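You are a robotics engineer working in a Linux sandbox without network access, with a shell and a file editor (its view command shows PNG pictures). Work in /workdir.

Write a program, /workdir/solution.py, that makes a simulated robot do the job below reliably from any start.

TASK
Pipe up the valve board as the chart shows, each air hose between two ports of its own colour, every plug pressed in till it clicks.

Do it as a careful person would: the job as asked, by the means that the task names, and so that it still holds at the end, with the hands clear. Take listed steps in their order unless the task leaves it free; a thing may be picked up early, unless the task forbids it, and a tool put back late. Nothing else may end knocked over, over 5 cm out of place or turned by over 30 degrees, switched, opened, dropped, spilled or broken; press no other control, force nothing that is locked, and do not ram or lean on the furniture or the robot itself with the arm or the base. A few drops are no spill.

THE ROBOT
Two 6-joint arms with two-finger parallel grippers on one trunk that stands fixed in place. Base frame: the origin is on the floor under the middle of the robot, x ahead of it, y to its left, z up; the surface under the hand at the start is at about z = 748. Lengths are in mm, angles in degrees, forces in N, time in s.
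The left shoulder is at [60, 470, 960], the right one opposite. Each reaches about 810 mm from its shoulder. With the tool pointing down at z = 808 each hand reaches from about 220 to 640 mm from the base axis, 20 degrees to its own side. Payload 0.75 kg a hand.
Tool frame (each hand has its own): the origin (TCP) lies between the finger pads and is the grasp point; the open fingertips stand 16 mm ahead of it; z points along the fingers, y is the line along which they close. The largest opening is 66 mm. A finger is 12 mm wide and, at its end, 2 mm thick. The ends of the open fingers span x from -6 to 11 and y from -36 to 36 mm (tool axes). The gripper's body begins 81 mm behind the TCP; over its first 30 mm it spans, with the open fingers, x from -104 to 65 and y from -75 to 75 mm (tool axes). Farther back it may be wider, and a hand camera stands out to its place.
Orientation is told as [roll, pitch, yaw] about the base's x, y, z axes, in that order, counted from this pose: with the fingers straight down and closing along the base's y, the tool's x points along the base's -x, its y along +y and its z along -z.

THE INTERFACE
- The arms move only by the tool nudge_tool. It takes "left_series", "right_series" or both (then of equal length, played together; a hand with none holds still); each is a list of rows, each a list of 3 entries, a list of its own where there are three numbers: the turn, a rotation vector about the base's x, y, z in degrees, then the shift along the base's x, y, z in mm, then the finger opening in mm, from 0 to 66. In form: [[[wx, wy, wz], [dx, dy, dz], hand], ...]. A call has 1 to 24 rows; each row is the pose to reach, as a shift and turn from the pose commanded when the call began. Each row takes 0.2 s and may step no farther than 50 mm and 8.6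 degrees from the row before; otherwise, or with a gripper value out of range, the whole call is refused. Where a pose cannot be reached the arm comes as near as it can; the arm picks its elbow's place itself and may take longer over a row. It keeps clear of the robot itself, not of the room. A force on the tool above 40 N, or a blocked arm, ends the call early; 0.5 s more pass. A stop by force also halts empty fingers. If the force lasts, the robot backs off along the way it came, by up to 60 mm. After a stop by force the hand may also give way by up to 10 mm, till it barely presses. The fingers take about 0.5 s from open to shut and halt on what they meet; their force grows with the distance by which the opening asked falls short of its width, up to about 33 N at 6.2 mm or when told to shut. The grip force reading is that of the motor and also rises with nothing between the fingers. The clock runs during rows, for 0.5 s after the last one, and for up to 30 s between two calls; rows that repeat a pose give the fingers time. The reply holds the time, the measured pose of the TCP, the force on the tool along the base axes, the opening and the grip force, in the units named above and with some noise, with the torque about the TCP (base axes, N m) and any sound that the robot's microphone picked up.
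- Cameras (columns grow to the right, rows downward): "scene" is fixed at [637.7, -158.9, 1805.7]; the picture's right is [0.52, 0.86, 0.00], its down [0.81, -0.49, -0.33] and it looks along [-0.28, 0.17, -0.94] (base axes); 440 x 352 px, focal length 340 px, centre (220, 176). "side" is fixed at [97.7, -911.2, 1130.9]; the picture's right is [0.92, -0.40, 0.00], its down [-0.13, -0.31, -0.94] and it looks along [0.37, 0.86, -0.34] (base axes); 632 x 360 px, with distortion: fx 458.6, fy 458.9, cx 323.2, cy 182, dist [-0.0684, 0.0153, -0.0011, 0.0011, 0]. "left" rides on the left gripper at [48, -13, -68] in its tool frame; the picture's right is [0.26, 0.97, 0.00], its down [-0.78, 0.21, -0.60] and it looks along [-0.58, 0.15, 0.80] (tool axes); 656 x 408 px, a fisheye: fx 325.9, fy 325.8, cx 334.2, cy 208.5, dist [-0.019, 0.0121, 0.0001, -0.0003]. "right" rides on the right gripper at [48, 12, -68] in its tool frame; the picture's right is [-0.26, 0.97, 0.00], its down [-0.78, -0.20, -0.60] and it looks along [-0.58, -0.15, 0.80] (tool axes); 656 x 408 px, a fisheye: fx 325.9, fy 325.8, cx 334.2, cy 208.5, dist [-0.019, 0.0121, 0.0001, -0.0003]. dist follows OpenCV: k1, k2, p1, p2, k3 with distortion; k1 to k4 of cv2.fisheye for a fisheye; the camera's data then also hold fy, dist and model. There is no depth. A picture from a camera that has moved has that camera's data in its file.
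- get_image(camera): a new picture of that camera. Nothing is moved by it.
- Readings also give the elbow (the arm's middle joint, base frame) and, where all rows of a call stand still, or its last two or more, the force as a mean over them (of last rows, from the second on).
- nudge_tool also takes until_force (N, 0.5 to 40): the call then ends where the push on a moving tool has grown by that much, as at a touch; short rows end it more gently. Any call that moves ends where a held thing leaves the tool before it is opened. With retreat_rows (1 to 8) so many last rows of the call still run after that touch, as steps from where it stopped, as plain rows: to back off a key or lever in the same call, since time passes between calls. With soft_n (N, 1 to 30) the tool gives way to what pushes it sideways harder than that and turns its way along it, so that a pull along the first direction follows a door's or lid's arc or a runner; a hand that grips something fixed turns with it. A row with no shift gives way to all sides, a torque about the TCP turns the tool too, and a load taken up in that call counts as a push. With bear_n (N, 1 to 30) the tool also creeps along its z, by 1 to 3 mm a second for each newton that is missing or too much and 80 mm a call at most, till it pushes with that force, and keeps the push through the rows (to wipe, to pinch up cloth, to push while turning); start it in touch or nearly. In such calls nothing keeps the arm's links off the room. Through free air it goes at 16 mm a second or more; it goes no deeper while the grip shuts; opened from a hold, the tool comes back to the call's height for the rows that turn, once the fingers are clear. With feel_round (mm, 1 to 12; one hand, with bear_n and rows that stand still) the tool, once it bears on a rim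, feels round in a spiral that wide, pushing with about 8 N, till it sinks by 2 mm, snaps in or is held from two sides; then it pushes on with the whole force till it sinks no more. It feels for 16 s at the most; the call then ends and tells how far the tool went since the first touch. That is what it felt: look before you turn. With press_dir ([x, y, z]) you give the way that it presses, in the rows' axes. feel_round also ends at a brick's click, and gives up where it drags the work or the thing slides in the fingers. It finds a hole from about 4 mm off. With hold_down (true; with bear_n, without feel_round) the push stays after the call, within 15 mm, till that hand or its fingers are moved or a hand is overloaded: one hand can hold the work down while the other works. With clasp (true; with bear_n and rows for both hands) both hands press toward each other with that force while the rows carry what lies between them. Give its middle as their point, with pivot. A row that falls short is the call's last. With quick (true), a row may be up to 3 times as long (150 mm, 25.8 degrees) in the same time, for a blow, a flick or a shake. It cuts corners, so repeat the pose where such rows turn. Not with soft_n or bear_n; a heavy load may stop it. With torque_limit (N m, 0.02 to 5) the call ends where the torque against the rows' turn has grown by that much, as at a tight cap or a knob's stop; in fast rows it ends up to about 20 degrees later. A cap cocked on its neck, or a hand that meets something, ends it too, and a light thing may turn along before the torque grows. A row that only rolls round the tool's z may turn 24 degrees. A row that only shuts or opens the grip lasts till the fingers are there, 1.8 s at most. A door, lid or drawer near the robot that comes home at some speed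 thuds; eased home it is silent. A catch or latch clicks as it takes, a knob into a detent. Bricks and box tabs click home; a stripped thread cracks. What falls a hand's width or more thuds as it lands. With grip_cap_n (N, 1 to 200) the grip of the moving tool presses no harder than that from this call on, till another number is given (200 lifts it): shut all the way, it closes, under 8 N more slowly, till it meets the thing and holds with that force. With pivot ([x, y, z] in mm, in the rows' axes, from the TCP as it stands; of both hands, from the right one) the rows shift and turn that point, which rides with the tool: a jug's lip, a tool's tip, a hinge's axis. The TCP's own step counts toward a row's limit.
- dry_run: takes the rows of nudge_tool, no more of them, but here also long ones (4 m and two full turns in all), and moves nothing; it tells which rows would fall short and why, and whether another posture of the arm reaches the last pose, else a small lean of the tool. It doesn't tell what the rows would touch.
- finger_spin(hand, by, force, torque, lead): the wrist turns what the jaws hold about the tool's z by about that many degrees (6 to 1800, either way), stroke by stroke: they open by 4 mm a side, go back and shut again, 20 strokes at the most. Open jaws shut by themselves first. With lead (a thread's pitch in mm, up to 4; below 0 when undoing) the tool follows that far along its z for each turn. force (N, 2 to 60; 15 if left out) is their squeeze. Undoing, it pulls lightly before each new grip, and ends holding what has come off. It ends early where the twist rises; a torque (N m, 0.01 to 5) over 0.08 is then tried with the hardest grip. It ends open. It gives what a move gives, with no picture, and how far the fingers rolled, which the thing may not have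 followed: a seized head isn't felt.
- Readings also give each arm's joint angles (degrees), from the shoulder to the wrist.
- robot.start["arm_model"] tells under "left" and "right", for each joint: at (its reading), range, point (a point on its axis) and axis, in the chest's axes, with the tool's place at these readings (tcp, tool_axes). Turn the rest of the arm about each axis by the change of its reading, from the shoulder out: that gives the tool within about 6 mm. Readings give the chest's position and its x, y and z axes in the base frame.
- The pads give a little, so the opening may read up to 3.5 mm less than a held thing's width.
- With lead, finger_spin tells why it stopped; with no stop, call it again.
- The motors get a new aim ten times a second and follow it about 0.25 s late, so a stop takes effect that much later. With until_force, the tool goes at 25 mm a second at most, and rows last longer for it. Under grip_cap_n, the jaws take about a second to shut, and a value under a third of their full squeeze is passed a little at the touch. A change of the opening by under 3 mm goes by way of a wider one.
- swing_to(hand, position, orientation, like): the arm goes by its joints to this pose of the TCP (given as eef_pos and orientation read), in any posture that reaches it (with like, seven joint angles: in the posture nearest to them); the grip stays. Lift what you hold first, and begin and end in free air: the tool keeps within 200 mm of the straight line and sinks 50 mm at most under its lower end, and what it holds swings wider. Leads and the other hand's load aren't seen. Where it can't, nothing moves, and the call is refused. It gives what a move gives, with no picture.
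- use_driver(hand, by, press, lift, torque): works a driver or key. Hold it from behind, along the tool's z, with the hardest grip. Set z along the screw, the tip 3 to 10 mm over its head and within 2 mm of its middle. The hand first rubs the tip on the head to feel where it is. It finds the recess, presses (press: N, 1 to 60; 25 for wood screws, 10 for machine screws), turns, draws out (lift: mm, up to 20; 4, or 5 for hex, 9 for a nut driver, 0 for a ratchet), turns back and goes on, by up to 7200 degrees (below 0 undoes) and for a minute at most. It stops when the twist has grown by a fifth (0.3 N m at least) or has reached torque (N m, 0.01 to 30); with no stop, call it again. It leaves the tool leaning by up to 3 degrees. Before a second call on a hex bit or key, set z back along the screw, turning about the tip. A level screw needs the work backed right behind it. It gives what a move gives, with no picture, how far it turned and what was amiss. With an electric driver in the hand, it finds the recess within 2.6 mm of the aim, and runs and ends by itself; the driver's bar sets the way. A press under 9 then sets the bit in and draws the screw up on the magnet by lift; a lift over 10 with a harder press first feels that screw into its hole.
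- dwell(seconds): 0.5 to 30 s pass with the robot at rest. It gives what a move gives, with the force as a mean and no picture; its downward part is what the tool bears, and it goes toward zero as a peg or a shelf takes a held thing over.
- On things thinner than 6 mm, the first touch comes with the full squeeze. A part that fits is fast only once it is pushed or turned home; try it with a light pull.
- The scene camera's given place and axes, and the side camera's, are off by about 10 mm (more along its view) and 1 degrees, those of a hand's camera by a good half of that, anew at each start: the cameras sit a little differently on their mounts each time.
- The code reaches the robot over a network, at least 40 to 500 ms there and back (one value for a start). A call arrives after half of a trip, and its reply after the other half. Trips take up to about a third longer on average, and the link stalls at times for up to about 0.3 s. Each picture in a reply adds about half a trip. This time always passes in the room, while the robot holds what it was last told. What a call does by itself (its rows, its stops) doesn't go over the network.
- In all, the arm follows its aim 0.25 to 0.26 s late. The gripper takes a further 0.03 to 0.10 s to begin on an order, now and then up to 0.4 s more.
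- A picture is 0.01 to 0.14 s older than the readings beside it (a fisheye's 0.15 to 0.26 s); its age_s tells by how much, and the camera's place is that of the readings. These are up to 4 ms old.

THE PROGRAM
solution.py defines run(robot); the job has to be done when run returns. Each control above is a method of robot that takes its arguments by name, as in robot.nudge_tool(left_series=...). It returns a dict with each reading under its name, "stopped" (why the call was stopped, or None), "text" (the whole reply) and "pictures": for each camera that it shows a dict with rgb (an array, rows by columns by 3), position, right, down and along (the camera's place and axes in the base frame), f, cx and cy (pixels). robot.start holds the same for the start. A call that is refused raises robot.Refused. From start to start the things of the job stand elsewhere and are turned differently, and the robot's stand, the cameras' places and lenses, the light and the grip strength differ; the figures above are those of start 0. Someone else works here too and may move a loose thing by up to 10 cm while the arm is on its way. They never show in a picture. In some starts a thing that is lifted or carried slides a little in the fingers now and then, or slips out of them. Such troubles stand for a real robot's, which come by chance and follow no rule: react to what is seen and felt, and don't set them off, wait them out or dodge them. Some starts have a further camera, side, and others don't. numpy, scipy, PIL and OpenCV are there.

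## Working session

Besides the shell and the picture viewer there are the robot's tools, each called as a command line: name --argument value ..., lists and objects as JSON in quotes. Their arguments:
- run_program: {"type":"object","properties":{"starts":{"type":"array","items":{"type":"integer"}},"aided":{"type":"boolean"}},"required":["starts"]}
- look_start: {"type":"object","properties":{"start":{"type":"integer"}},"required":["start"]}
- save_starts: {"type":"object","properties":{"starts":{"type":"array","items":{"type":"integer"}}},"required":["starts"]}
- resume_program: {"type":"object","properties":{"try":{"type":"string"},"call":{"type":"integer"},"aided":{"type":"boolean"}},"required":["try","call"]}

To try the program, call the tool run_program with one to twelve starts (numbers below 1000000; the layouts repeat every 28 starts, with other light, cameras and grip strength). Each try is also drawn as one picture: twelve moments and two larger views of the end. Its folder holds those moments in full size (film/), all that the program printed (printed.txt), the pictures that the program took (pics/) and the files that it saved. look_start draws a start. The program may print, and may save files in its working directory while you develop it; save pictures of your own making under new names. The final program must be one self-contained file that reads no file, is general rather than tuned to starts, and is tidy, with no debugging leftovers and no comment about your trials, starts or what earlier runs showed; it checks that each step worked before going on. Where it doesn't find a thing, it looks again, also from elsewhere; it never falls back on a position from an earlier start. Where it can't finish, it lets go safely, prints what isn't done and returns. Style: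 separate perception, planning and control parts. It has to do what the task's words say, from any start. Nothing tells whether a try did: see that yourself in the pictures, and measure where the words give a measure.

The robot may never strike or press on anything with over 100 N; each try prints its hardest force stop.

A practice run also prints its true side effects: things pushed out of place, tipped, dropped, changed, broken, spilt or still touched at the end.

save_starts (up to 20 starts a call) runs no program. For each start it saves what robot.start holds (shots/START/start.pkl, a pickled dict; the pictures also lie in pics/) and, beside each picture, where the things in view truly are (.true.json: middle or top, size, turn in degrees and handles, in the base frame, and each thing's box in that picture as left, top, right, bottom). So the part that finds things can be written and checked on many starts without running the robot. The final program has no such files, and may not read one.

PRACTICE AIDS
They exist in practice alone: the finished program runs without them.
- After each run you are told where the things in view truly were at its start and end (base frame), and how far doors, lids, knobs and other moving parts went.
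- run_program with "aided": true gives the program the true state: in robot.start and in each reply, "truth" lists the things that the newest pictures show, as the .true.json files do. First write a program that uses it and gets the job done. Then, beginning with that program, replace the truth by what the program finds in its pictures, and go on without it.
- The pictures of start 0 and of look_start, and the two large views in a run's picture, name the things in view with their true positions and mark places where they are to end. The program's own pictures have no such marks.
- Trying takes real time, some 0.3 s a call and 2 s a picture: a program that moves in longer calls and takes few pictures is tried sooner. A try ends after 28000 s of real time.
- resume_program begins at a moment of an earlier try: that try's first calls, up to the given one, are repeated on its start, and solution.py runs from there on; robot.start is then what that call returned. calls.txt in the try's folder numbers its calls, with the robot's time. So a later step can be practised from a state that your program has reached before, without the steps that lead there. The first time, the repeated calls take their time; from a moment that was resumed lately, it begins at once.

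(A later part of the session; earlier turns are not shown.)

```bash
cd /workdir && ls && wc -l src/*.py && cat build.sh && ls tmp | head -100
```

```text
__pycache__
build.sh
dev
old
pics
runs
shots
solution.py
src
start0
tmp
   217 src/a_geometry.py
   325 src/b_board.py
   386 src/c_plugs.py
   415 src/d_plan.py
   196 src/e_control.py
   446 src/f_skills.py
   265 src/g_job.py
    50 src/x_dev.py
     1 src/x_exp.py
  2301 total
#!/bin/bash
# build.sh dev [extra files] | final
cd /workdir/src
if [ "$1" = final ]; then cat a_geometry.py b_board.py c_plugs.py d_plan.py e_control.py f_skills.py g_job.py | grep -v '#DEV' > ../solution.py
else shift; cat a_geometry.py b_board.py c_plugs.py d_plan.py e_control.py f_skills.py g_job.py x_dev.py "$@" > ../solution.py; fi
python3 -m py_compile ../solution.py && wc -l ../solution.py
L
S
a.png
a.txt
an6.pkl
an6.py
an6.txt
an6b.py
an6c.py
an6d.pkl
an6d.py
an6e.pkl
an6e.py
an6f.pkl
an6f.py
an6g.py
an6h.py
an6i.py
an7.py
b.png
b.txt
ba0.pkl
ba0.py
ba1.pkl
ba1.py
ba2.py
boards.npy
c1.py
c2.py
c3.py
cal6.pkl
charts.pkl
dv.py
e1.py
e2.py
e3.py
e4.py
ed.py
embed7.py
ev1.py
ev2.py
ev3.py
f1.txt
f2.txt
fake.py
fk.py
hangs.pkl
hg.py
hovers.pkl
hv.py
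hv2.py
ins.py
lg.py
lib.py
mkh.py
mkviews.py
mont.py
near.pkl
o.png
ps.py
pv.py
r1.py
reach.py
rg.py
sc.py
sn.py
sn2.py
surveys.pkl
t1.py
t10.py
t11.py
t12.py
t13.py
t14.py
t15.py
t16.py
t17.py
t18.py
t19.py
t2.py
t3.py
t4.py
t5.py
t6.py
t7.py
t8.py
t9.py
tg.py
tg2.py
tr.py
v1.py
v2.py
views.pkl
```

```bash
cd /workdir && cat src/d_plan.py
```

```text
# ======================================================================================
# Planning
# ======================================================================================

# What stands on the board, in its axes: x from, x to, y from, y to, top.
BOARD_BOXES = np.array([
    (-250, 45, -185, 185, -47), (-42, 14, -155, 155, -19), (14, 42, -135, 90, -20),
    (-131, -99, 55, 155, -19), (-121, -109, 18, 55, -28), (-131, -99, -125, -25, -19), (-121, -109, -162, -125, -28),
    (-214, -182, -85, 15, -19), (-204, -192, -122, -85, -28), (-230, -180, 88, 152, -17),
    (-212, -184, 127, 140, 13), (-208, -188, 123, 144, 13), (-204, -192, 119, 148, 13),
] + [(x - 8, x + 8, y - 8, y + 8, 0) for x, y, _ in PORTS.values()], float)
GRIP_POINT = np.array([1.5, 0.0, 11.2])  # where a barrel's middle is to lie between the fingers
SLANT = 55.0  # between the fingers and a held plug
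TIP_GRIP = 23.0  # how far ahead of its barrel's middle a plug is held for the other hand to take it over
RELEASE_WIDTH = 22.0
STANDOFF = 50.0  # from where a hand takes its last look at what it is to grip
TETHER_SPANS = ((125, 220), (160, 205), (195, 180), (225, 150))  # from a port to its hose's free end: out and up
LONGEST_SPAN = 285.0  # between the places where a hose is held, if it is to stay slack
FINGER_SPHERES = 28
OUTWARD = {"left": 1, "right": -1}


@functools.lru_cache(maxsize=64)
def hand_spheres(side, width):
    """The gripper as spheres in the tool's frame: x, y, z and radius; the fingers' come first."""
    spheres = []
    for sign, z in itertools.product((1, -1), (14.5, 8, 0, -10, -22, -38, -55)):
        radius = 1 + 0.165 * (16 - z)
        spheres += [(x, sign * (width / 2 + radius), z, radius)
                    for x in (-2 - 0.1 * (16 - z) + radius, 8 + 0.235 * (16 - z) - radius)]
    spheres += [(0, sign * (width / 2 + 12), -70, 20) for sign in (1, -1)]
    spheres += [(x, y, -94, 16) for x in (-16, 16) for y in (-58, -30, 0, 30, 58)]
    spheres += [(0, 0, z, 36) for z in (-125, -160, -195)]
    lens = -14 * OUTWARD[side]
    spheres += [(54, lens, -76, 16), (35, lens, -92, 10), (-80, 0, -100, 27), (-50, 0, -118, 18)]
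    return np.array(spheres, float)


def placed(spheres, p, R):
    return np.c_[p + spheres[:, :3] @ R.T, spheres[:, 3]]


def lowest(side, R, width):
    """The height of a hand's lowest point over its TCP."""
    spheres = placed(hand_spheres(side, width), 0, R)
    return (spheres[:, 2] - spheres[:, 3]).min()


def box_distance(points, boxes):
    """Each point's distance from the nearest of the boxes, which stand on the table."""
    x, y, z = points.T[:, :, None]
    gaps = np.stack([np.maximum(boxes[:, 0] - x, x - boxes[:, 1]), np.maximum(boxes[:, 2] - y, y - boxes[:, 3]),
                     z - boxes[:, 4]])
    return (np.linalg.norm(np.maximum(gaps, 0), axis=0) + np.minimum(gaps.max(axis=0), 0)).min(axis=1)


def arch(link):
    """Points along the hose that stands between two ports, in the board's axes; its stiff ends have more of them."""
    a, b = (PORT_PLACE[port] + PLUG_STAND * UP for port in link)
    angle = np.linspace(0, np.pi, 27)[:, None]
    for height in np.arange(60, 200, 4.0):
        points = a + (b - a) * (1 - np.cos(angle)) / 2 + height * np.sin(angle) * UP
        if np.linalg.norm(np.diff(points, axis=0), axis=1).sum() > HOSE_LENGTH:
            break
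    return np.vstack([points] + [end + np.outer(np.linspace(-10, 10, 20), UP) for end in (a, b)])


class Room:
    """What the arms have to keep clear of."""

    def __init__(self, calibration):
        self.calibration = calibration
        self.arms = {}
        self.chart = np.array([75.0, 0, 0])
        self.seated = set()
        self.arches = {}
        self.anchor = None  # the port in which the other end of the hose in work is seated
        self.sounds = []

    def spheres(self, side, q, width):
        """An arm as spheres in the base frame, with the plug that it holds."""
        p, R = self.calibration.tool(side, q)
        hand, held = hand_spheres(side, width), self.arms[side].held
        if held is not None:
            hand = np.vstack([np.r_[held.tip - TIP_RADIUS * held.axis, TIP_RADIUS], hand])
        _, _, elbow, _, wrist, _ = self.calibration.kinematics[side].chain(q)[2]
        forearm = np.c_[np.linspace(wrist, elbow, 6)[1:], np.full(5, 38.0)]
        return np.vstack([placed(hand, p, R), forearm])

    def gaps(self, spheres):
        """Each sphere's distance from the table, the board with its seated plugs, and the chart."""
        points = self.calibration.to_board(spheres[:, :3])
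        plugs = [(x - 7, x + 7, y - 7, y + 7, PLUG_STAND) for x, y, _ in map(PORTS.get, self.seated)]
        height = points[:, 2] + PORT_HEIGHT
        x, y, _ = ((points - on_chart(self.chart, (0, 0))) @ rot(self.chart[2] * UP)).T
        before = height * np.cos(np.radians(CHART_LEAN)) - x * np.sin(np.radians(CHART_LEAN))
        chart = np.max([before - 5, np.abs(y) - CHART_WIDTH / 2 - 3, height - CHART_HEIGHT - 5], axis=0)
        return np.min([box_distance(points, np.vstack([BOARD_BOXES] + plugs)), height, chart], axis=0) - spheres[:, 3]

    def hose_points(self):
        return self.calibration.from_board(np.vstack(list(self.arches.values()) + [[0, 0, -1e3]]))

    def hose_gap(self, spheres):
        return (np.linalg.norm(spheres[:, None, :3] - self.hose_points(), axis=-1).min(axis=1) - spheres[:, 3]).min()

    def crowding(self, spheres, points=None):
        """How much standing hose a hand pushes aside that comes down to this place."""
        offsets = (self.hose_points() if points is None else points)[:, None] - spheres[:, :3]
        offsets[..., 2] = np.minimum(offsets[..., 2], 0)
        depth = (spheres[:, 3] + 10 - np.linalg.norm(offsets, axis=-1)).max(axis=1)
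        return np.clip(depth / 15, 0, 1).sum()

    def clearance(self, postures, hoses=False):
        """The least room that the arms have in these postures; an arm without one stays where it is."""
        spheres = {side: self.spheres(side, postures.get(side, arm.q), arm.width) for side, arm in self.arms.items()}
        gaps = [self.gaps(spheres[side]).min() for side in postures]
        if hoses:
            gaps += [self.hose_gap(spheres[side]) for side in postures]
        return min(gaps + [apart(*spheres.values()) - 10])

    def span(self, postures):
        """How far apart the hands, or a hand and a port, hold a hose's ends; 0 if one end is free."""
        ends = [self.calibration.tool(side, postures.get(side, arm.q))[0] for side, arm in self.arms.items() if arm.held is not None]
        ends += [self.calibration.port(self.anchor)] if self.anchor else []
        return np.linalg.norm(ends[0] - ends[-1]) if ends else 0.0


def apart(a, b):
    return (np.linalg.norm(a[:, None, :3] - b[:, :3], axis=-1) - a[:, 3:] - b[:, 3]).min()


def joint_line(q0, q1, step=6.0):
    return list(np.linspace(q0, q1, int(np.abs(q1 - q0).max() / step) + 2)[1:])


def wrist_cost(q):
    """How awkward a posture is: near the wrist's singularity, or stretched, the arm is hard to steer."""
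    return max(0, 30 - q[4]) ** 2 / 25 + max(0, abs(q[3]) - 100) / 6 + max(0, 25 - q[2]) / 2


def posture(calibration, side, p, R):
    """The joint readings for a pose, with the wrist bent the usual way; None if there are none."""
    return next((q for q in calibration.readings_for(side, p, R) if q[4] > 14), None)


def raised(calibration, side, q, height):
    """A posture like this one with the tool so much higher, and nearer to the shoulder if need be."""
    p, R = calibration.tool(side, q)
    back = unit(calibration.kinematics[side].pivots[1] - p)
    for lean in (0, 0.3, 0.6):
        found = posture(calibration, side, p + height * (UP + lean * back), R)
        if found is not None and np.abs(found - q).max() < 70:
            return found
    return q + np.array([0, -height / 9, 0, 0, 0, 0])


def plan_route(room, goals, margin=25.0):
    """Waypoints (arms by joints) that take the arms to their goals; None if there are none.

    They keep clear of the room, of standing hoses if they can, and leave a held hose slack."""
    sides, calibration = list(goals), room.calibration
    q0, q1 = np.array([room.arms[side].q for side in sides]), np.array(list(goals.values()))

    def lifted(q, height):
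        return np.array([raised(calibration, side, joints, height) for side, joints in zip(sides, q)]) if height else q

    routes, heights = [], (0, 50, 110, 200)
    starts, ends = ({height: lifted(q, height) for height in heights} for q in (q0, q1))
    for up, down in sorted(itertools.product(heights, repeat=2), key=sum):
        a, b = starts[up], ends[down]
        routes.append([a, b, q1])
        if len(sides) == 2:
            routes += [[a, a + (b - a) * share, b, q1] for share in ([[0.7], [0.1]], [[0.1], [0.7]])]
    paths = [[dict(zip(sides, q)) for a, b in zip([q0] + route, route) for q in joint_line(a, b)] for route in routes]
    longest = max(LONGEST_SPAN, *(room.span(dict(zip(sides, q))) + 5 for q in (q0, q1)))
    options = [(route, path) for route, path in zip(routes, paths) if all(room.span(q) < longest for q in path)]

    def passable(path, hoses):
        first, last = (room.clearance(dict(zip(sides, q)), hoses) for q in (q0, q1))
        away = (np.abs(np.array([list(q.values()) for q in path]) - end).max(axis=(1, 2)) for end in (q0, q1))
        return all(room.clearance(q, hoses) > min(margin, first - 2 + 0.3 * a, last - 2 + 0.3 * b) for q, a, b in zip(path, *away))

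    def brushing(option):
        return sum(room.crowding(room.spheres(side, q[side], room.arms[side].width)) for q in option[1] for side in sides)

    clear = next((route for route, path in options if passable(path, hoses=True)), None)
    return clear or next((route for route, path in sorted(options, key=brushing) if passable(path, hoses=False)), None)


def grasp_axes(axis, approach, slant):
    """The tool's axes for a thing along this axis that lies at a slant to the fingers."""
    s, c = np.sin(np.radians(slant)), np.cos(np.radians(slant))
    x, z = s * axis - c * approach, c * axis + s * approach
    return np.column_stack([x, np.cross(z, x), z])


def square_to(axis, direction):
    return unit(direction - (direction @ axis) * axis)


def plan_grasps(room, side, centre, axis, width, slants=(SLANT,), toward=-UP, other_q=None):
    """Ways to grip a plug at a spot of its axis, the best first: cost, approach direction and slant."""
    calibration, grasps = room.calibration, []
    other = next(arm for name, arm in room.arms.items() if name != side)
    others = room.spheres(other.side, other.q if other_q is None else other_q, other.width)
    downward = square_to(axis, np.array([0.01, 0, -1]))
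    for slant, roll in itertools.product(slants, range(-180, 180, 10)):
        approach = rot(axis * roll) @ downward
        R = grasp_axes(axis, approach, slant)
        if room.gaps(placed(hand_spheres(side, width), centre - R @ GRIP_POINT, R)).min() < -3:
            continue
        near, far = (posture(calibration, side, centre - R @ GRIP_POINT - back * approach, R) for back in (0, STANDOFF))
        if near is None or far is None or np.abs(near - far).max() > 45:
            continue
        spheres = room.spheres(side, near, width)
        gaps = np.minimum(room.gaps(spheres), room.gaps(room.spheres(side, far, width)))
        tips, body, between = gaps[:FINGER_SPHERES].min(), gaps[FINGER_SPHERES:].min(), apart(spheres, others)
        if tips > -3 and body > 3 and between > 12:
            cost = wrist_cost(near) + wrist_cost(far) / 2 + room.crowding(spheres) + abs(slant - slants[0]) / 4
            cost += max(0, 1 - tips) + max(0, 12 - body) / 3 + max(0, 40 - between) / 6
            cost += angle_between(approach, toward) / 12 + np.abs(far - room.arms[side].q).max() / 60
            grasps.append((cost, approach, slant))
    return sorted(grasps, key=lambda grasp: grasp[0])


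def lying_grasps(room, side, plug, by_tip=False):
    return plan_grasps(room, side, grip_spot(plug, by_tip), plug.axis, 20, (SLANT, 65, 45, 80))


def slant_of(held):
    return np.degrees(np.arctan2(held.axis[0], held.axis[2]))


def well_held(held, slack=0.0):
    """Whether a barrel lies between the fingers so that they can press it home."""
    x, _, z = held.centre
    return abs(x - GRIP_POINT[0]) < 6 + slack and 2 - slack < z < 14 + slack and abs(slant_of(held) - SLANT) < 12 + 3 * slack


def grip_spot(plug, by_tip):
    return plug.centre + TIP_GRIP * by_tip * plug.axis


def upright(held, azimuth):
    """The tool's axes that stand a held plug on its tip, the fingers pointing toward the azimuth."""
    R = tool_axes(azimuth, 90 - slant_of(held), camera_up=False)
    return rot_between(R @ held.axis, -UP) @ R


USUAL_HOLD = Plug(None, GRIP_POINT, [np.sin(np.radians(SLANT)), 0, np.cos(np.radians(SLANT))])


def insertion_poses(room, side, port, toward, held):
    """The azimuths from which a hand can seat a plug in a port, each with its cost and the room that it takes.

    The hand should about face the hose's other end."""
    calibration = room.calibration
    for azimuth in range(-140, 141, 10):
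        R = upright(held, azimuth)
        seated, above = (posture(calibration, side, calibration.port(port) + height * UP - R @ held.tip, R)
                         for height in (-SEATED_DEPTH, 60))
        if seated is None or above is None or np.abs(seated - above).max() > 45:
            continue
        spheres = room.spheres(side, seated, RELEASE_WIDTH)[int(room.arms[side].held is not None):]
        gaps = room.gaps(spheres)
        tips, body = gaps[:FINGER_SPHERES].min(), gaps[FINGER_SPHERES:].min()
        if tips > 0 and body > 2:
            cost = wrist_cost(seated) + max(0, 4 - tips) + max(0, 12 - body) / 2 + (wrap(azimuth - toward) / 40) ** 2
            p, R = calibration.tool(side, seated)
            sight = np.linspace(p + R @ calibration.seat(side)[0], calibration.port(port), 7)[:-1]
            yield azimuth, cost, np.vstack([spheres, spheres - np.r_[30 * heading(azimuth), 0], np.c_[sight, np.full(len(sight), 6.0)]])


def plan_insertions(room, side, port, toward, held):
    """The azimuths from which a hand can seat a plug in a port, the best first."""
    poses = insertion_poses(room, side, port, toward, held)
    return [azimuth for azimuth, *_ in sorted(poses, key=lambda pose: pose[1] + room.crowding(pose[2]))]


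def entry_posture(room, side, port, azimuth, postures):
    """Where a held plug comes down behind a port, to slide in from there under the hoses that lean over it."""
    calibration, arm, options = room.calibration, room.arms[side], []
    R = upright(arm.held, azimuth)
    for back in range(0, 81, 20):
        q = posture(calibration, side, calibration.port(port) + 32 * UP - back * heading(azimuth) - R @ arm.held.tip, R)
        if options and (q is None or np.abs(q - options[-1][1]).max() > 20 or room.clearance({**postures, side: q}) < 8
                        or room.span({**postures, side: q}) > LONGEST_SPAN):
            break
        options.append((room.crowding(room.spheres(side, q, arm.width)) - back / 30, q))
    say('  entry', [round(cost, 1) for cost, _ in options])  #DEV
    return min(options, key=lambda option: option[0])[1]


def facing(calibration, side, link, port):
    """Where a hose runs from the hand that seats it: to the other hand at first, then to its seated end."""
    if port == link[0]:
        return -90 * OUTWARD[side]
    return azimuth_of(calibration.port(link[0]) - calibration.port(port))


class Schedule:
    """Weighs the orders in which the links can be piped, and the hands for their ports, by the hoses in the way."""

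    REGRIP = 8.0  # the cost of one hand seating both ends

    def __init__(self, room, links):
        calibration, self.links, self.poses = room.calibration, links, {}
        arches = {link: calibration.from_board(arch(link)) for link in links}
        for link, end, side in itertools.product(links, (0, 1), SIDES):
            poses = insertion_poses(room, side, link[end], facing(calibration, side, link, link[end]), USUAL_HOLD)
            self.poses[link[end], side] = [(cost, {other: room.crowding(spheres, arches[other]) for other in links})
                                           for _, cost, spheres in poses]

    def port_cost(self, port, side, done):
        return min((cost + sum(map(crowding.get, done)) for cost, crowding in self.poses[port, side]), default=200)

    def hands(self, link, done):
        """The cost of piping a link after those that are done, and the best hand for each of its ports."""
        return min((self.port_cost(link[0], a, done) + self.port_cost(link[1], b, done) + self.REGRIP * (a == b), (a, b))
                   for a, b in itertools.product(SIDES, repeat=2))

    @functools.lru_cache(maxsize=None)
    def cost(self, link, done):
        """The cost of piping this link next, and all the others after it."""
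        after = done | {link}
        return self.hands(link, done)[0] + min((self.cost(other, after) for other in self.links if other not in after), default=0)


def viewing_posture(room, side, target, distance, orientations, gaze=24.0):
    """The handiest posture from which a hand's camera sees a point, so many degrees off the way its fingers point."""
    calibration = room.calibration
    spot = calibration.seat(side)[0] * [1, 0.5, 1] + distance * rot([0, -gaze, 0])[:, 2]
    options = [posture(calibration, side, target - R @ spot, R) for R in orientations]
    costs = [(wrist_cost(q) + np.abs(q - room.arms[side].q).max() / 60 + rank / 2, rank)
             for rank, q in enumerate(options) if q is not None and room.clearance({side: q}) > 12]
    return options[min(costs)[1]] if costs else None


def within_reach(calibration, side, p, R):
    """The posture for this pose, or for the nearest one toward the arm's shoulder that is handy."""
    shoulder = calibration.kinematics[side].pivots[1]
    for back in range(0, 300, 25):
        q = posture(calibration, side, p + back * unit((shoulder - p) * [1, 1, 0]), R)
        if q is not None and q[2] > 20:
            return q
    return None


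def resting_posture(calibration, side):
    return posture(calibration, side, np.array([300, OUTWARD[side] * 380, 1040.0]), tool_axes(-OUTWARD[side] * 40, 70, False))


def tip_up_posture(calibration, side, held, place, azimuth):
    """A posture from which a hose hangs steeply down, its plug's tip raised toward the azimuth."""
    for rise in (55, 40, 20):
        q = within_reach(calibration, side, np.array(place, float), tool_axes(azimuth, slant_of(held) - rise, True))
        if q is not None and wrist_cost(q) < 5:
            return q
    return None


def dangling_posture(calibration, side, held, place, azimuth):
    """A posture from which a hose droops forward, clear of the hand; and about where its free plug then hangs."""
    R = tool_axes(azimuth, 107 - slant_of(held), False)
    return within_reach(calibration, side, np.array(place, float), R), place + 92 * heading(azimuth) - 180 * UP


def presenting_posture(calibration, side, held, height=1215.0):
    return dangling_posture(calibration, side, held, (340, OUTWARD[side] * 130, height), -OUTWARD[side] * 45)


def tethered_postures(room, side, port, bearings, elevations, looks):
    """Postures in which a hand holds up one end of a hose, with little slack, while the other is at a port.

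    Each comes with its cost and the hand's bearing from the port; it looks so many degrees past the port."""
    calibration, width = room.calibration, room.arms[side].width
    for bearing, (distance, height), look, elevation in itertools.product(bearings, TETHER_SPANS, looks, elevations):
        p = calibration.port(port) + distance * heading(bearing) + height * UP
        q = posture(calibration, side, p, tool_axes(bearing + 180 + look, elevation, False))
        if q is not None and q[2] > 10:
            spheres = room.spheres(side, q, width)
            if room.gaps(spheres).min() > 25:
                yield wrist_cost(q) + 2 * room.crowding(spheres) + max(0, q[4] - 70) / 10 + abs(look) / 25, bearing, q


def waiting_posture(room, side, link, azimuth, other_q):
    """Where a hand holds the second end of a hose while the first goes into its port from this azimuth.

    The hands face each other, so that the hose can't fall behind a gripper; and the way on to the second port
    is short, so that the plug hooks no standing hose."""
    calibration, arm, options = room.calibration, room.arms[side], []
    others = room.spheres(arm.other.side, other_q, arm.other.width)
    entry = calibration.port(link[1]) - [50, 0, 0]
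    for cost, bearing, q in tethered_postures(room, side, link[0], azimuth + np.arange(-75, 76, 15), (55, 35), (-25, 0, 25)):
        if apart(room.spheres(side, q, arm.width), others) > 90:
            way = np.linalg.norm((calibration.tool(side, q)[0] - entry)[:2])
            options.append((cost + ((bearing - azimuth) / 50) ** 2 + way / 35, q))
    return min(options, key=lambda option: option[0], default=(0, None))[1]


def offering_posture(room, side, port):
    """Where a hand offers the free end of a hose that is seated in a port, and the way that the other hand comes.

    The hands face each other, and the hose leaves sideways between them."""
    arm, options = room.arms[side], []
    postures = tethered_postures(room, side, port, range(105, 256, 15), [90 - slant_of(arm.held)], OUTWARD[side] * np.array([-30, -50, -70]))
    for cost, bearing, q in sorted(postures, key=lambda option: option[0])[:25]:
        p, R = room.calibration.tool(side, q)
        plug, toward = arm.held.moved(p, R), -R[:, 2] * [1, 1, 0]
        grasps = plan_grasps(room, arm.other.side, grip_spot(plug, not arm.by_tip), plug.axis, 40, toward=toward, other_q=q)
        options += [(cost + grasp_cost + max(0, 70 - angle_between(approach, heading(bearing))) / 5, q, approach)
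                    for grasp_cost, approach, _ in grasps if angle_between(approach, toward) < 35]
    return min(options, key=lambda option: option[0], default=(0, None, None))[1:]
```

```bash
cd /workdir && cat src/e_control.py src/g_job.py
```

```text
# ======================================================================================
# Control: the arms
# ======================================================================================

class Trouble(Exception):
    """A step didn't work."""


class Unreachable(Trouble):
    """A move couldn't be planned; nothing has moved."""


class Slipped(Trouble):
    """A hand has lost what it held."""


class Arm:
    """Moves one arm to true poses, making up for its calibration and for its joints' friction and sag."""

    COMPLIANCE = np.array([0.5, 0.23, 0.25, 0.8, 0.42, 0.8])  # degrees for each N m

    def __init__(self, robot, side, room):
        self.robot, self.side, self.room, self.calibration = robot, side, room, room.calibration
        self.kinematics = self.calibration.kinematics[side]
        self.width = 66.0
        self.held = None  # the plug that it holds, in the tool's frame
        self.by_tip = False  # whether it holds that by the metal tip, leaving the barrel free
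        self.read(robot.start)
        self.command = self.q.copy()
        room.arms[side] = self

    def read(self, reply):
        self.reply = reply
        self.q = self.kinematics.measured(reply)

    def call(self, name, **arguments):
        """Calls the robot, and notes both arms' readings and what was heard."""
        try:
            reply = getattr(self.robot, name)(**arguments)
        except self.robot.Refused as refusal:
            raise Unreachable(str(refusal)) from refusal
        heard = " ".join(line for line in reply["text"].splitlines() if line.startswith("heard"))
        self.room.sounds += re.findall("snap|pop", heard)
        if name != "get_image":
            for arm in self.room.arms.values():
                arm.read(reply)
        return reply

    @property
    def pose(self):
        return self.calibration.tool(self.side, self.q)

    @property
    def opening(self):
        return self.reply[self.side + "_width"]

    @property
    def force(self):
        return np.array(self.reply[self.side + "_contact_force"])

    @property
    def other(self):
        return next(arm for arm in self.room.arms.values() if arm is not self)

    def posture(self, p, R):
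        return posture(self.calibration, self.side, p, R)

    def wake(self):
        """Makes the commanded pose a known one: about the one that holds the tool where it is."""
        self.command = self.q + np.mean(self._lag_band(self.q), axis=0)
        p, R = self.kinematics.pose(self.command)
        orientation = Rotation.from_matrix(R @ np.diag([-1.0, 1.0, -1.0])).as_euler("xyz", degrees=True)
        self.call("swing_to", hand=self.side, position=p.tolist(), orientation=orientation.tolist(),
                  like=list(self.reply[self.side + "_joint angles"]))

    def _lag_band(self, q):
        """By how much each joint's command leads its reading when it turns backward, and when forward."""
        p, R, pivots, hinges = self.kinematics.chain(q)
        loads = ((1, (pivots[1] + pivots[2]) / 2, 9.8), (2, (pivots[2] + pivots[4]) / 2, 7.8), (5, p - 110 * R[:, 2], 8.8))
        torque = np.zeros(6)
        for last, centre, weight in loads:
            torque[:last + 1] += np.sum(hinges * np.cross(centre - pivots, -UP * weight), axis=1)[:last + 1] / 1000
        low = np.array([0, -0.32, -0.2, -0.8, -0.4, 0]) * torque - [0.12, 0, 0.02, 0.2, 0.22, 0.2]
        high = np.array([0, -0.033, -0.08, -0.8, -0.4, 0]) * torque + [0.12, 0, 0.37, 0.2, 0.16, 0.2]
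        return np.minimum(low, high), np.maximum(low, high)

    def commands(self, path):
        """The commands that make the joints follow this path."""
        q, lag, commands = self.q, self.command - self.q, []
        for goal in path:
            low, high = self._lag_band(goal)
            share, lag = np.clip((goal - q) / 0.12, -1, 1), np.clip(lag, low, high)
            lag = lag + np.abs(share) * (np.where(share > 0, high, low) - lag)
            q = goal
            commands.append(q + lag)
        return commands

    def pushing(self, p, R, force, point):
        """The command under which the tool, held at a pose, pushes with this force at a point of its frame."""
        q = self.calibration.readings_for(self.side, p, R, self.q)
        jacobian, (low, high) = self.kinematics.jacobian(q), self._lag_band(q)
        torque = (np.degrees(jacobian[:3]).T @ force + jacobian[3:].T @ np.cross(R @ point, force)) / 1000
        return q + (low + high) / 2 + (high - low) / 2 * np.clip(torque / 0.3, -1, 1) + self.COMPLIANCE * torque

    def straight(self, p, R=None, step=12.0):
        """The joint path that takes the tool straight to a true pose, so many mm to the row."""
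        p0, R0 = self.pose
        turn = np.zeros(3) if R is None else rotvec(R @ R0.T)
        count = int(max(np.linalg.norm(p - p0) / step, np.linalg.norm(turn) / 5)) + 1
        path = [self.q]
        for share in np.arange(1, count + 1) / count:
            path.append(self.calibration.readings_for(self.side, p0 + share * (p - p0), rot(share * turn) @ R0, path[-1]))
            if not self.kinematics.allows(path[-1], 1) or np.abs(path[-1] - path[-2]).max() > 25:
                raise Unreachable(f"the {self.side} arm can't go straight there")
        return path[1:]

    def send(self, commands, width=None, hold=0):
        self.width = self.width if width is None else float(width)
        play({self: commands}, hold)

    def line(self, p, R=None, width=None, step=12.0, hold=0):
        self.send(self.commands(self.straight(p, R, step)), width, hold)

    def travel(self, q, width=None, **options):
        self.width = self.width if width is None else float(width)
        travel({self: q}, **options)

    def grip(self, width, rows=3):
        self.send([self.command] * rows, width)

    def look(self):
        """A picture from this hand's camera, at rest."""
        camera = self.calibration.view(self.side, self.call("get_image", camera=self.side)["pictures"][self.side], self.q)
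        camera.width = self.opening
        return camera


def row_count(arms, q0, q1):
    """How many rows of full length it takes the arms from one set of joint angles to the next."""
    counts = [np.abs(q1 - q0).max() / 12]
    for arm, a, b in zip(arms, q0, q1):
        (p0, R0), (p1, R1) = arm.kinematics.pose(a), arm.kinematics.pose(b)
        counts += [np.linalg.norm(p1 - p0) / 44, np.linalg.norm(rotvec(R1 @ R0.T)) / 7.8]
    return max(counts)


def play(commands, hold=0):
    """Plays the arms' joint commands as rows; raises Trouble if the robot stops or a hand loses its hold."""
    arms = list(commands)
    rows = [np.array([arm.command for arm in arms])]
    for row in np.stack(list(commands.values()), axis=1):
        rows += list(np.linspace(rows[-1], row, int(row_count(arms, rows[-1], row)) + 2)[1:])
    rows = np.array(rows[1:] + rows[-1:] * hold)
    everyone = (arms[0], arms[0].other)
    for chunk in np.array_split(rows, -(-len(rows) // 24)):
        series = {}
        for arm, path in zip(arms, np.swapaxes(chunk, 0, 1)):
            p0, R0 = arm.kinematics.pose(arm.command)
            series[arm.side + "_series"] = [[rotvec(R @ R0.T).tolist(), (p - p0).tolist(), arm.width]
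                                            for p, R in map(arm.kinematics.pose, path)]
        reply = arms[0].call("nudge_tool", **series)
        for arm, command in zip(arms, chunk[-1]):
            arm.command = command
        halted = reply["stopped"] or "commanded pose is now" in reply["text"]
        for arm in everyone if halted else ():
            arm.wake()
        lost = [arm for arm in everyone if arm.held is not None and arm.opening < (2 if arm.by_tip else 8)]
        for arm in lost:
            arm.held = None
        if lost:
            raise Slipped(f"the {lost[0].side} hand lost its hold")
        if halted:
            raise Trouble(reply["stopped"] or "a move fell short")


def travel(goals, speed=0.85, hold=0):
    """Takes arms to postures together, by a planned route and gently at both ends."""
    arms = list(goals)
    if any(q is None for q in goals.values()):
        raise Unreachable("a pose is out of reach")
    route = plan_route(arms[0].room, {arm.side: q for arm, q in goals.items()})
    if route is None:
        raise Unreachable("there is no clear way")
    corners = [np.array([arm.q for arm in arms])] + route
    fine = np.array(corners[:1] + [q for a, b in zip(corners, corners[1:]) for q in joint_line(a, b, 4.0)])
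    along = np.r_[0, np.cumsum([row_count(arms, a, b) + 1e-6 for a, b in zip(fine, fine[1:])])]
    pace = np.ones(int(along[-1] / speed + 1.3) + (along[-1] > 1.5 * speed))
    pace[[0, -1]] = 0.4
    path = interp1d(along / along[-1], fine, axis=0)(np.minimum(np.cumsum(pace) / pace.sum(), 1))
    play({arm: arm.commands(path[:, k]) for k, arm in enumerate(arms)}, hold)
    for arm, q in goals.items():
        if np.linalg.norm(arm.kinematics.pose(q)[0] - arm.kinematics.pose(arm.q)[0]) > 15:
            arm.wake()
            raise Trouble(f"something holds the {arm.side} arm back")


# ======================================================================================
# The job
# ======================================================================================

class Job:
    """Does step by step what the hands' holds and the seated plugs call for next."""

    PATIENCE = 32  # steps without a further plug seated

    def __init__(self, robot):
        self.calibration = Calibration(robot.start, {side: Kinematics(robot.start, side) for side in SIDES})
        self.room = Room(self.calibration)
        self.arms = {side: Arm(robot, side, self.room) for side in SIDES}
        self.links, self.schedule = [], None
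        self.link, self.hands = None, None  # the link in work, and the side of the hand for each of its ports
        self.lying = {}  # for each side the plugs that are known to lie there
        self.thorough = False  # whether a hose may lie just anywhere
        self.spare = []  # the plugs that lay about when the hose in work was fetched
        self.tried = []  # places from which plugs have been fetched, or not
        self.failures = 0  # since the last step that worked
        self.tangles = 0  # hoses put back since a plug was last seated
        self.pops = 0  # how many of the plugs that were heard to come out have been dealt with
        self.unseen = None  # the ports whose plugs the last check didn't see; None till there is one

    @property
    def done(self):
        return frozenset(link for link in self.links if self.room.seated.issuperset(link))

    @property
    def holders(self):
        return [arm for arm in self.arms.values() if arm.held is not None]

    @property
    def popped(self):
        return self.room.sounds.count("pop") > self.pops

    def prepare(self):
        """Finds the board, calibrates both arms on it and reads the chart."""
        left, right = self.arms.values()
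        first = [self.calibration.view(arm.side, arm.robot.start["pictures"][arm.side], arm.q) for arm in (right, left)]
        for arm in (left, right):
            arm.wake()
        locate_board(right, first)
        rest(left)
        for arm in (right, left):
            calibrate(arm)
            self.links = self.links or consult_chart(arm) or []
            rest(arm)
        say('calibrated', self.calibration.x[:4])  #DEV
        if not self.links:
            raise Trouble("the chart can't be read")
        self.schedule = Schedule(self.room, self.links)

    def look_about(self):
        """Each plug that lies about, with the side of the hand that saw it."""
        for side, arm in self.arms.items():
            if side not in self.lying:
                self.lying[side] = survey(arm, self.thorough)
                rest(arm)
        return [(side, plug) for side, plugs in self.lying.items() for plug in plugs]

    def picking_cost(self, side, plug, by_tip=False):
        grasps = lying_grasps(self.room, side, plug, by_tip)
        tries = sum(np.linalg.norm(plug.centre - place) < 20 for place in self.tried)
        return (grasps[0][0] / 2 if grasps else np.inf) - 3 * plug.score + 1.5 * max(0, 8 - plug.room) + 8 * tries

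    def choices(self, plugs):
        """Each way to begin a link with one of these plugs: cost, link, side and plug."""
        done = self.done
        costs = {link: self.schedule.cost(link, done) for link in self.links if link not in done}
        for side, plug in plugs:
            cost = self.picking_cost(side, plug) + 12 * plug.covered
            cost -= 15 * (abs(self.calibration.to_board(plug.centre)[1]) < 185)
            for link in costs:
                delay = costs[link] - min(costs.values())
                if PORT_COLOUR[link[0]] == plug.colour and cost < np.inf and (delay < 3 or self.thorough):
                    yield cost + 6 * delay + 3 * (OUTWARD[side] * PORT_PLACE[link[1]][1] < 0), link, side, plug

    def fetch(self):
        """Chooses the next link and a hose for it, and lifts that by one plug."""
        plugs = self.look_about()
        choices = sorted(self.choices(plugs), key=lambda choice: choice[0])
        for c in choices[:3]: say('  choice %.1f' % c[0], c[1], c[2], c[3].centre)  #DEV
        if not choices:
            self.thorough = True
            raise Trouble("no hose is to be had")
        _, self.link, side, plug = choices[0]
        self.hands = self.schedule.hands(self.link, self.done)[1]
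        say('LINK', self.link, self.hands, side, plug.centre)  #DEV
        self.spare = [other for _, other in plugs if other is not plug]
        self.tried.append(plug.centre)
        if self.thorough:
            self.lying.clear()
        self.lying.pop(side, None)
        arm = self.arms[side]
        pick(arm, plug)
        self.thorough, self.failures, origin = False, 0, arm.pose
        lift(arm)
        if not hangs_clear(arm) and self.tangles < 4:
            self.tangles += 1
            snap(arm.robot)  #DEV
            lay_down(arm, origin)
            raise Trouble(f"the {plug.colour} hose came up tangled")

    def retrieve(self):
        """Picks up the loose end of a half-seated hose."""
        self.thorough = True
        self.lying.clear()
        anchor, port = self.calibration.port(self.link[0]), self.link[1]
        seating = {side: self.schedule.port_cost(port, side, self.done) for side in SIDES}
        options = []
        for (_, plug), side, by_tip in itertools.product(self.look_about(), SIDES, (False, True)):
            if plug.colour == PORT_COLOUR[port] and np.linalg.norm(plug.centre - anchor) < HOSE_LENGTH + 30:
                cost = self.picking_cost(side, plug, by_tip) + seating[self.arms[side].other.side if by_tip else side] / 2
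                cost += 15 * by_tip + 100 * any(np.linalg.norm(plug.centre - other.centre) < 25 for other in self.spare)
                options.append((cost, side, plug, by_tip))
        self.lying.clear()
        for c in sorted(options, key=lambda c: c[0])[:3]: say('  loose %.1f' % c[0], c[1], c[2].centre, c[2].axis, c[3], truth_near(c[2]))  #DEV
        cost, side, plug, by_tip = min(options, key=lambda option: option[0], default=(np.inf, None, None, None))
        if cost > 90:
            raise Trouble(f"the loose end of the hose in {self.link[0]} is not to be had")
        self.tried.append(plug.centre)
        pick(self.arms[side], plug, by_tip)
        self.thorough, self.failures = False, 0
        lift_end(self.arms[side])

    def plug_in(self, arm, port):
        """Takes a held plug to a port and seats it; the other hand follows if it holds the hose's other end."""
        if self.failures:
            lift_end(arm) if arm.other.held is None else spread(self.arms.values())
        azimuths = plan_insertions(self.room, arm.side, port, facing(self.calibration, arm.side, self.link, port), arm.held)
        if not azimuths:
            raise Trouble(f"the {arm.side} hand can't reach {port}")
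        azimuth = azimuths[self.failures % len(azimuths)]
        say('SEAT', arm.side, port, azimuths[:4])  #DEV
        R = upright(arm.held, azimuth)
        goals = {arm: arm.posture(self.calibration.port(port) + 32 * UP - R @ arm.held.tip, R)}
        if arm.other.held is not None and goals[arm] is not None:
            goals[arm.other] = waiting_posture(self.room, arm.other.side, self.link, azimuth, goals[arm])
        if all(q is not None for q in goals.values()):
            goals[arm] = entry_posture(self.room, arm.side, port, azimuth, {hand.side: q for hand, q in goals.items()})
        for a, q in goals.items(): say('  goal', a.side, q is not None and where(a, q))  #DEV
        travel(goals, speed=0.6)
        seat(arm, port, azimuth)
        self.failures, self.tangles, self.unseen = 0, 0, None
        rest(arm)
        if not self.holders: snap(arm.robot)  #DEV

    def first_end(self):
        """Gets the hose into both hands, each with the hold that it needs, and seats its first plug."""
        holders = self.holders
        unfit = [arm for arm in holders if arm.by_tip != (arm.side not in self.hands) or not (arm.by_tip or well_held(arm.held))]
        if len(holders) == 1 and self.failures > 3:
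            self.lying.pop(holders[0].side, None)
            lay_down(holders[0])
            rest(*self.arms.values())
        elif len(holders) == 1:
            if self.failures % 2:
                unloop(holders[0])
            hand_over(holders[0], by_tip=holders[0].other.side not in self.hands)
            self.failures = 0
            spread(self.arms.values())
        elif (unfit and self.failures % 2 == 0) or self.failures % 3 == 2:
            let_hang(unfit[0] if unfit else self.arms[self.hands[0]])
            self.failures = 0
        else:
            self.plug_in(self.arms[self.hands[0]], self.link[0])

    def second_end(self):
        """Gets the free plug of a half-seated hose into a hand that can seat it, and seats it."""
        arm = self.holders[0]
        if arm.by_tip or self.failures % 4 == 3 or (not well_held(arm.held, 1.5) and self.failures < 2):
            pass_on(arm, self.link[0])
            self.failures = 0
            rest(arm)
        else:
            self.plug_in(arm, self.link[1])

    def check(self):
        """Looks whether the plugs stand in their ports; one that doesn't, and was heard to come out, is to be done again."""
        unseen = set(self.room.seated)
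        for arm in self.arms.values():
            unseen -= inspect(arm, sorted(unseen))
            rest(arm)
        say('CHECK unseen', unseen)  #DEV
        if self.popped:
            self.room.seated -= unseen
        self.unseen, self.pops = unseen, self.room.sounds.count("pop")

    def step(self):
        room, holders = self.room, self.holders
        if holders and self.popped and room.anchor:
            room.seated.discard(room.anchor)
            self.pops += 1
        halves = [(a, b) for link in self.links for a, b in (link, link[::-1]) if a in room.seated and b not in room.seated]
        if not holders:
            self.link = halves[0] if halves else None
        room.anchor = self.link[0] if self.link in halves else None
        room.arches = {link: arch(link) for link in self.done}
        state(self)  #DEV
        if holders:
            self.second_end() if room.anchor else self.first_end()
        elif self.popped or len(self.done) == len(self.links):
            self.check()
        else:
            self.retrieve() if room.anchor else self.fetch()

    def recover(self, trouble):
        """Takes empty hands out of the way after a step has gone wrong."""
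        print(f"Trying again: {trouble}.")
        say('TROUBLE', trouble)  #DEV
        snap(self.arms["left"].robot)  #DEV
        self.failures += 1
        if not self.holders:
            self.lying.clear()
            self.thorough |= isinstance(trouble, Slipped) or self.failures > 2
        for arm in self.arms.values():
            if arm.held is None:
                with contextlib.suppress(Trouble):
                    retire(arm)

    def work(self):
        most, idle = 0, 0
        while idle < self.PATIENCE and (len(self.done) < len(self.links) or self.unseen is None):
            try:
                self.step()
            except Trouble as trouble:
                self.recover(trouble)
            most, idle = (len(self.room.seated), 0) if len(self.room.seated) > most else (most, idle + 1)

    def leave(self):
        """Puts down whatever the hands hold, and takes them clear."""
        with contextlib.suppress(Trouble):
            if len(self.holders) == 2:
                let_hang(self.holders[0])
                rest(self.holders[0].other)
            if self.holders and not self.room.anchor:
                lay_down(self.holders[0])
        for arm in self.arms.values():
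            with contextlib.suppress(Trouble):
                if arm.held is not None:
                    withdraw(arm, -arm.pose[1][:, 2])
                retire(arm)

    def report(self):
        for a, b in self.links:
            if (a, b) not in self.done:
                print(f"Not done: the {PORT_COLOUR[a]} hose from {a} to {b}.")
        if self.unseen:
            print(f"Clicked in, but not seen afterwards: the plugs in {', '.join(sorted(self.unseen))}.")
        if self.links and len(self.done) == len(self.links):
            print(f"All {len(self.links)} hoses are plugged in as the chart shows.")


def run(robot):
    job = Job(robot)
    try:
        job.prepare()
        job.work()
    except Trouble as trouble:
        print(f"No hose is plugged in: {trouble}.")
    job.leave()
    job.report()
```

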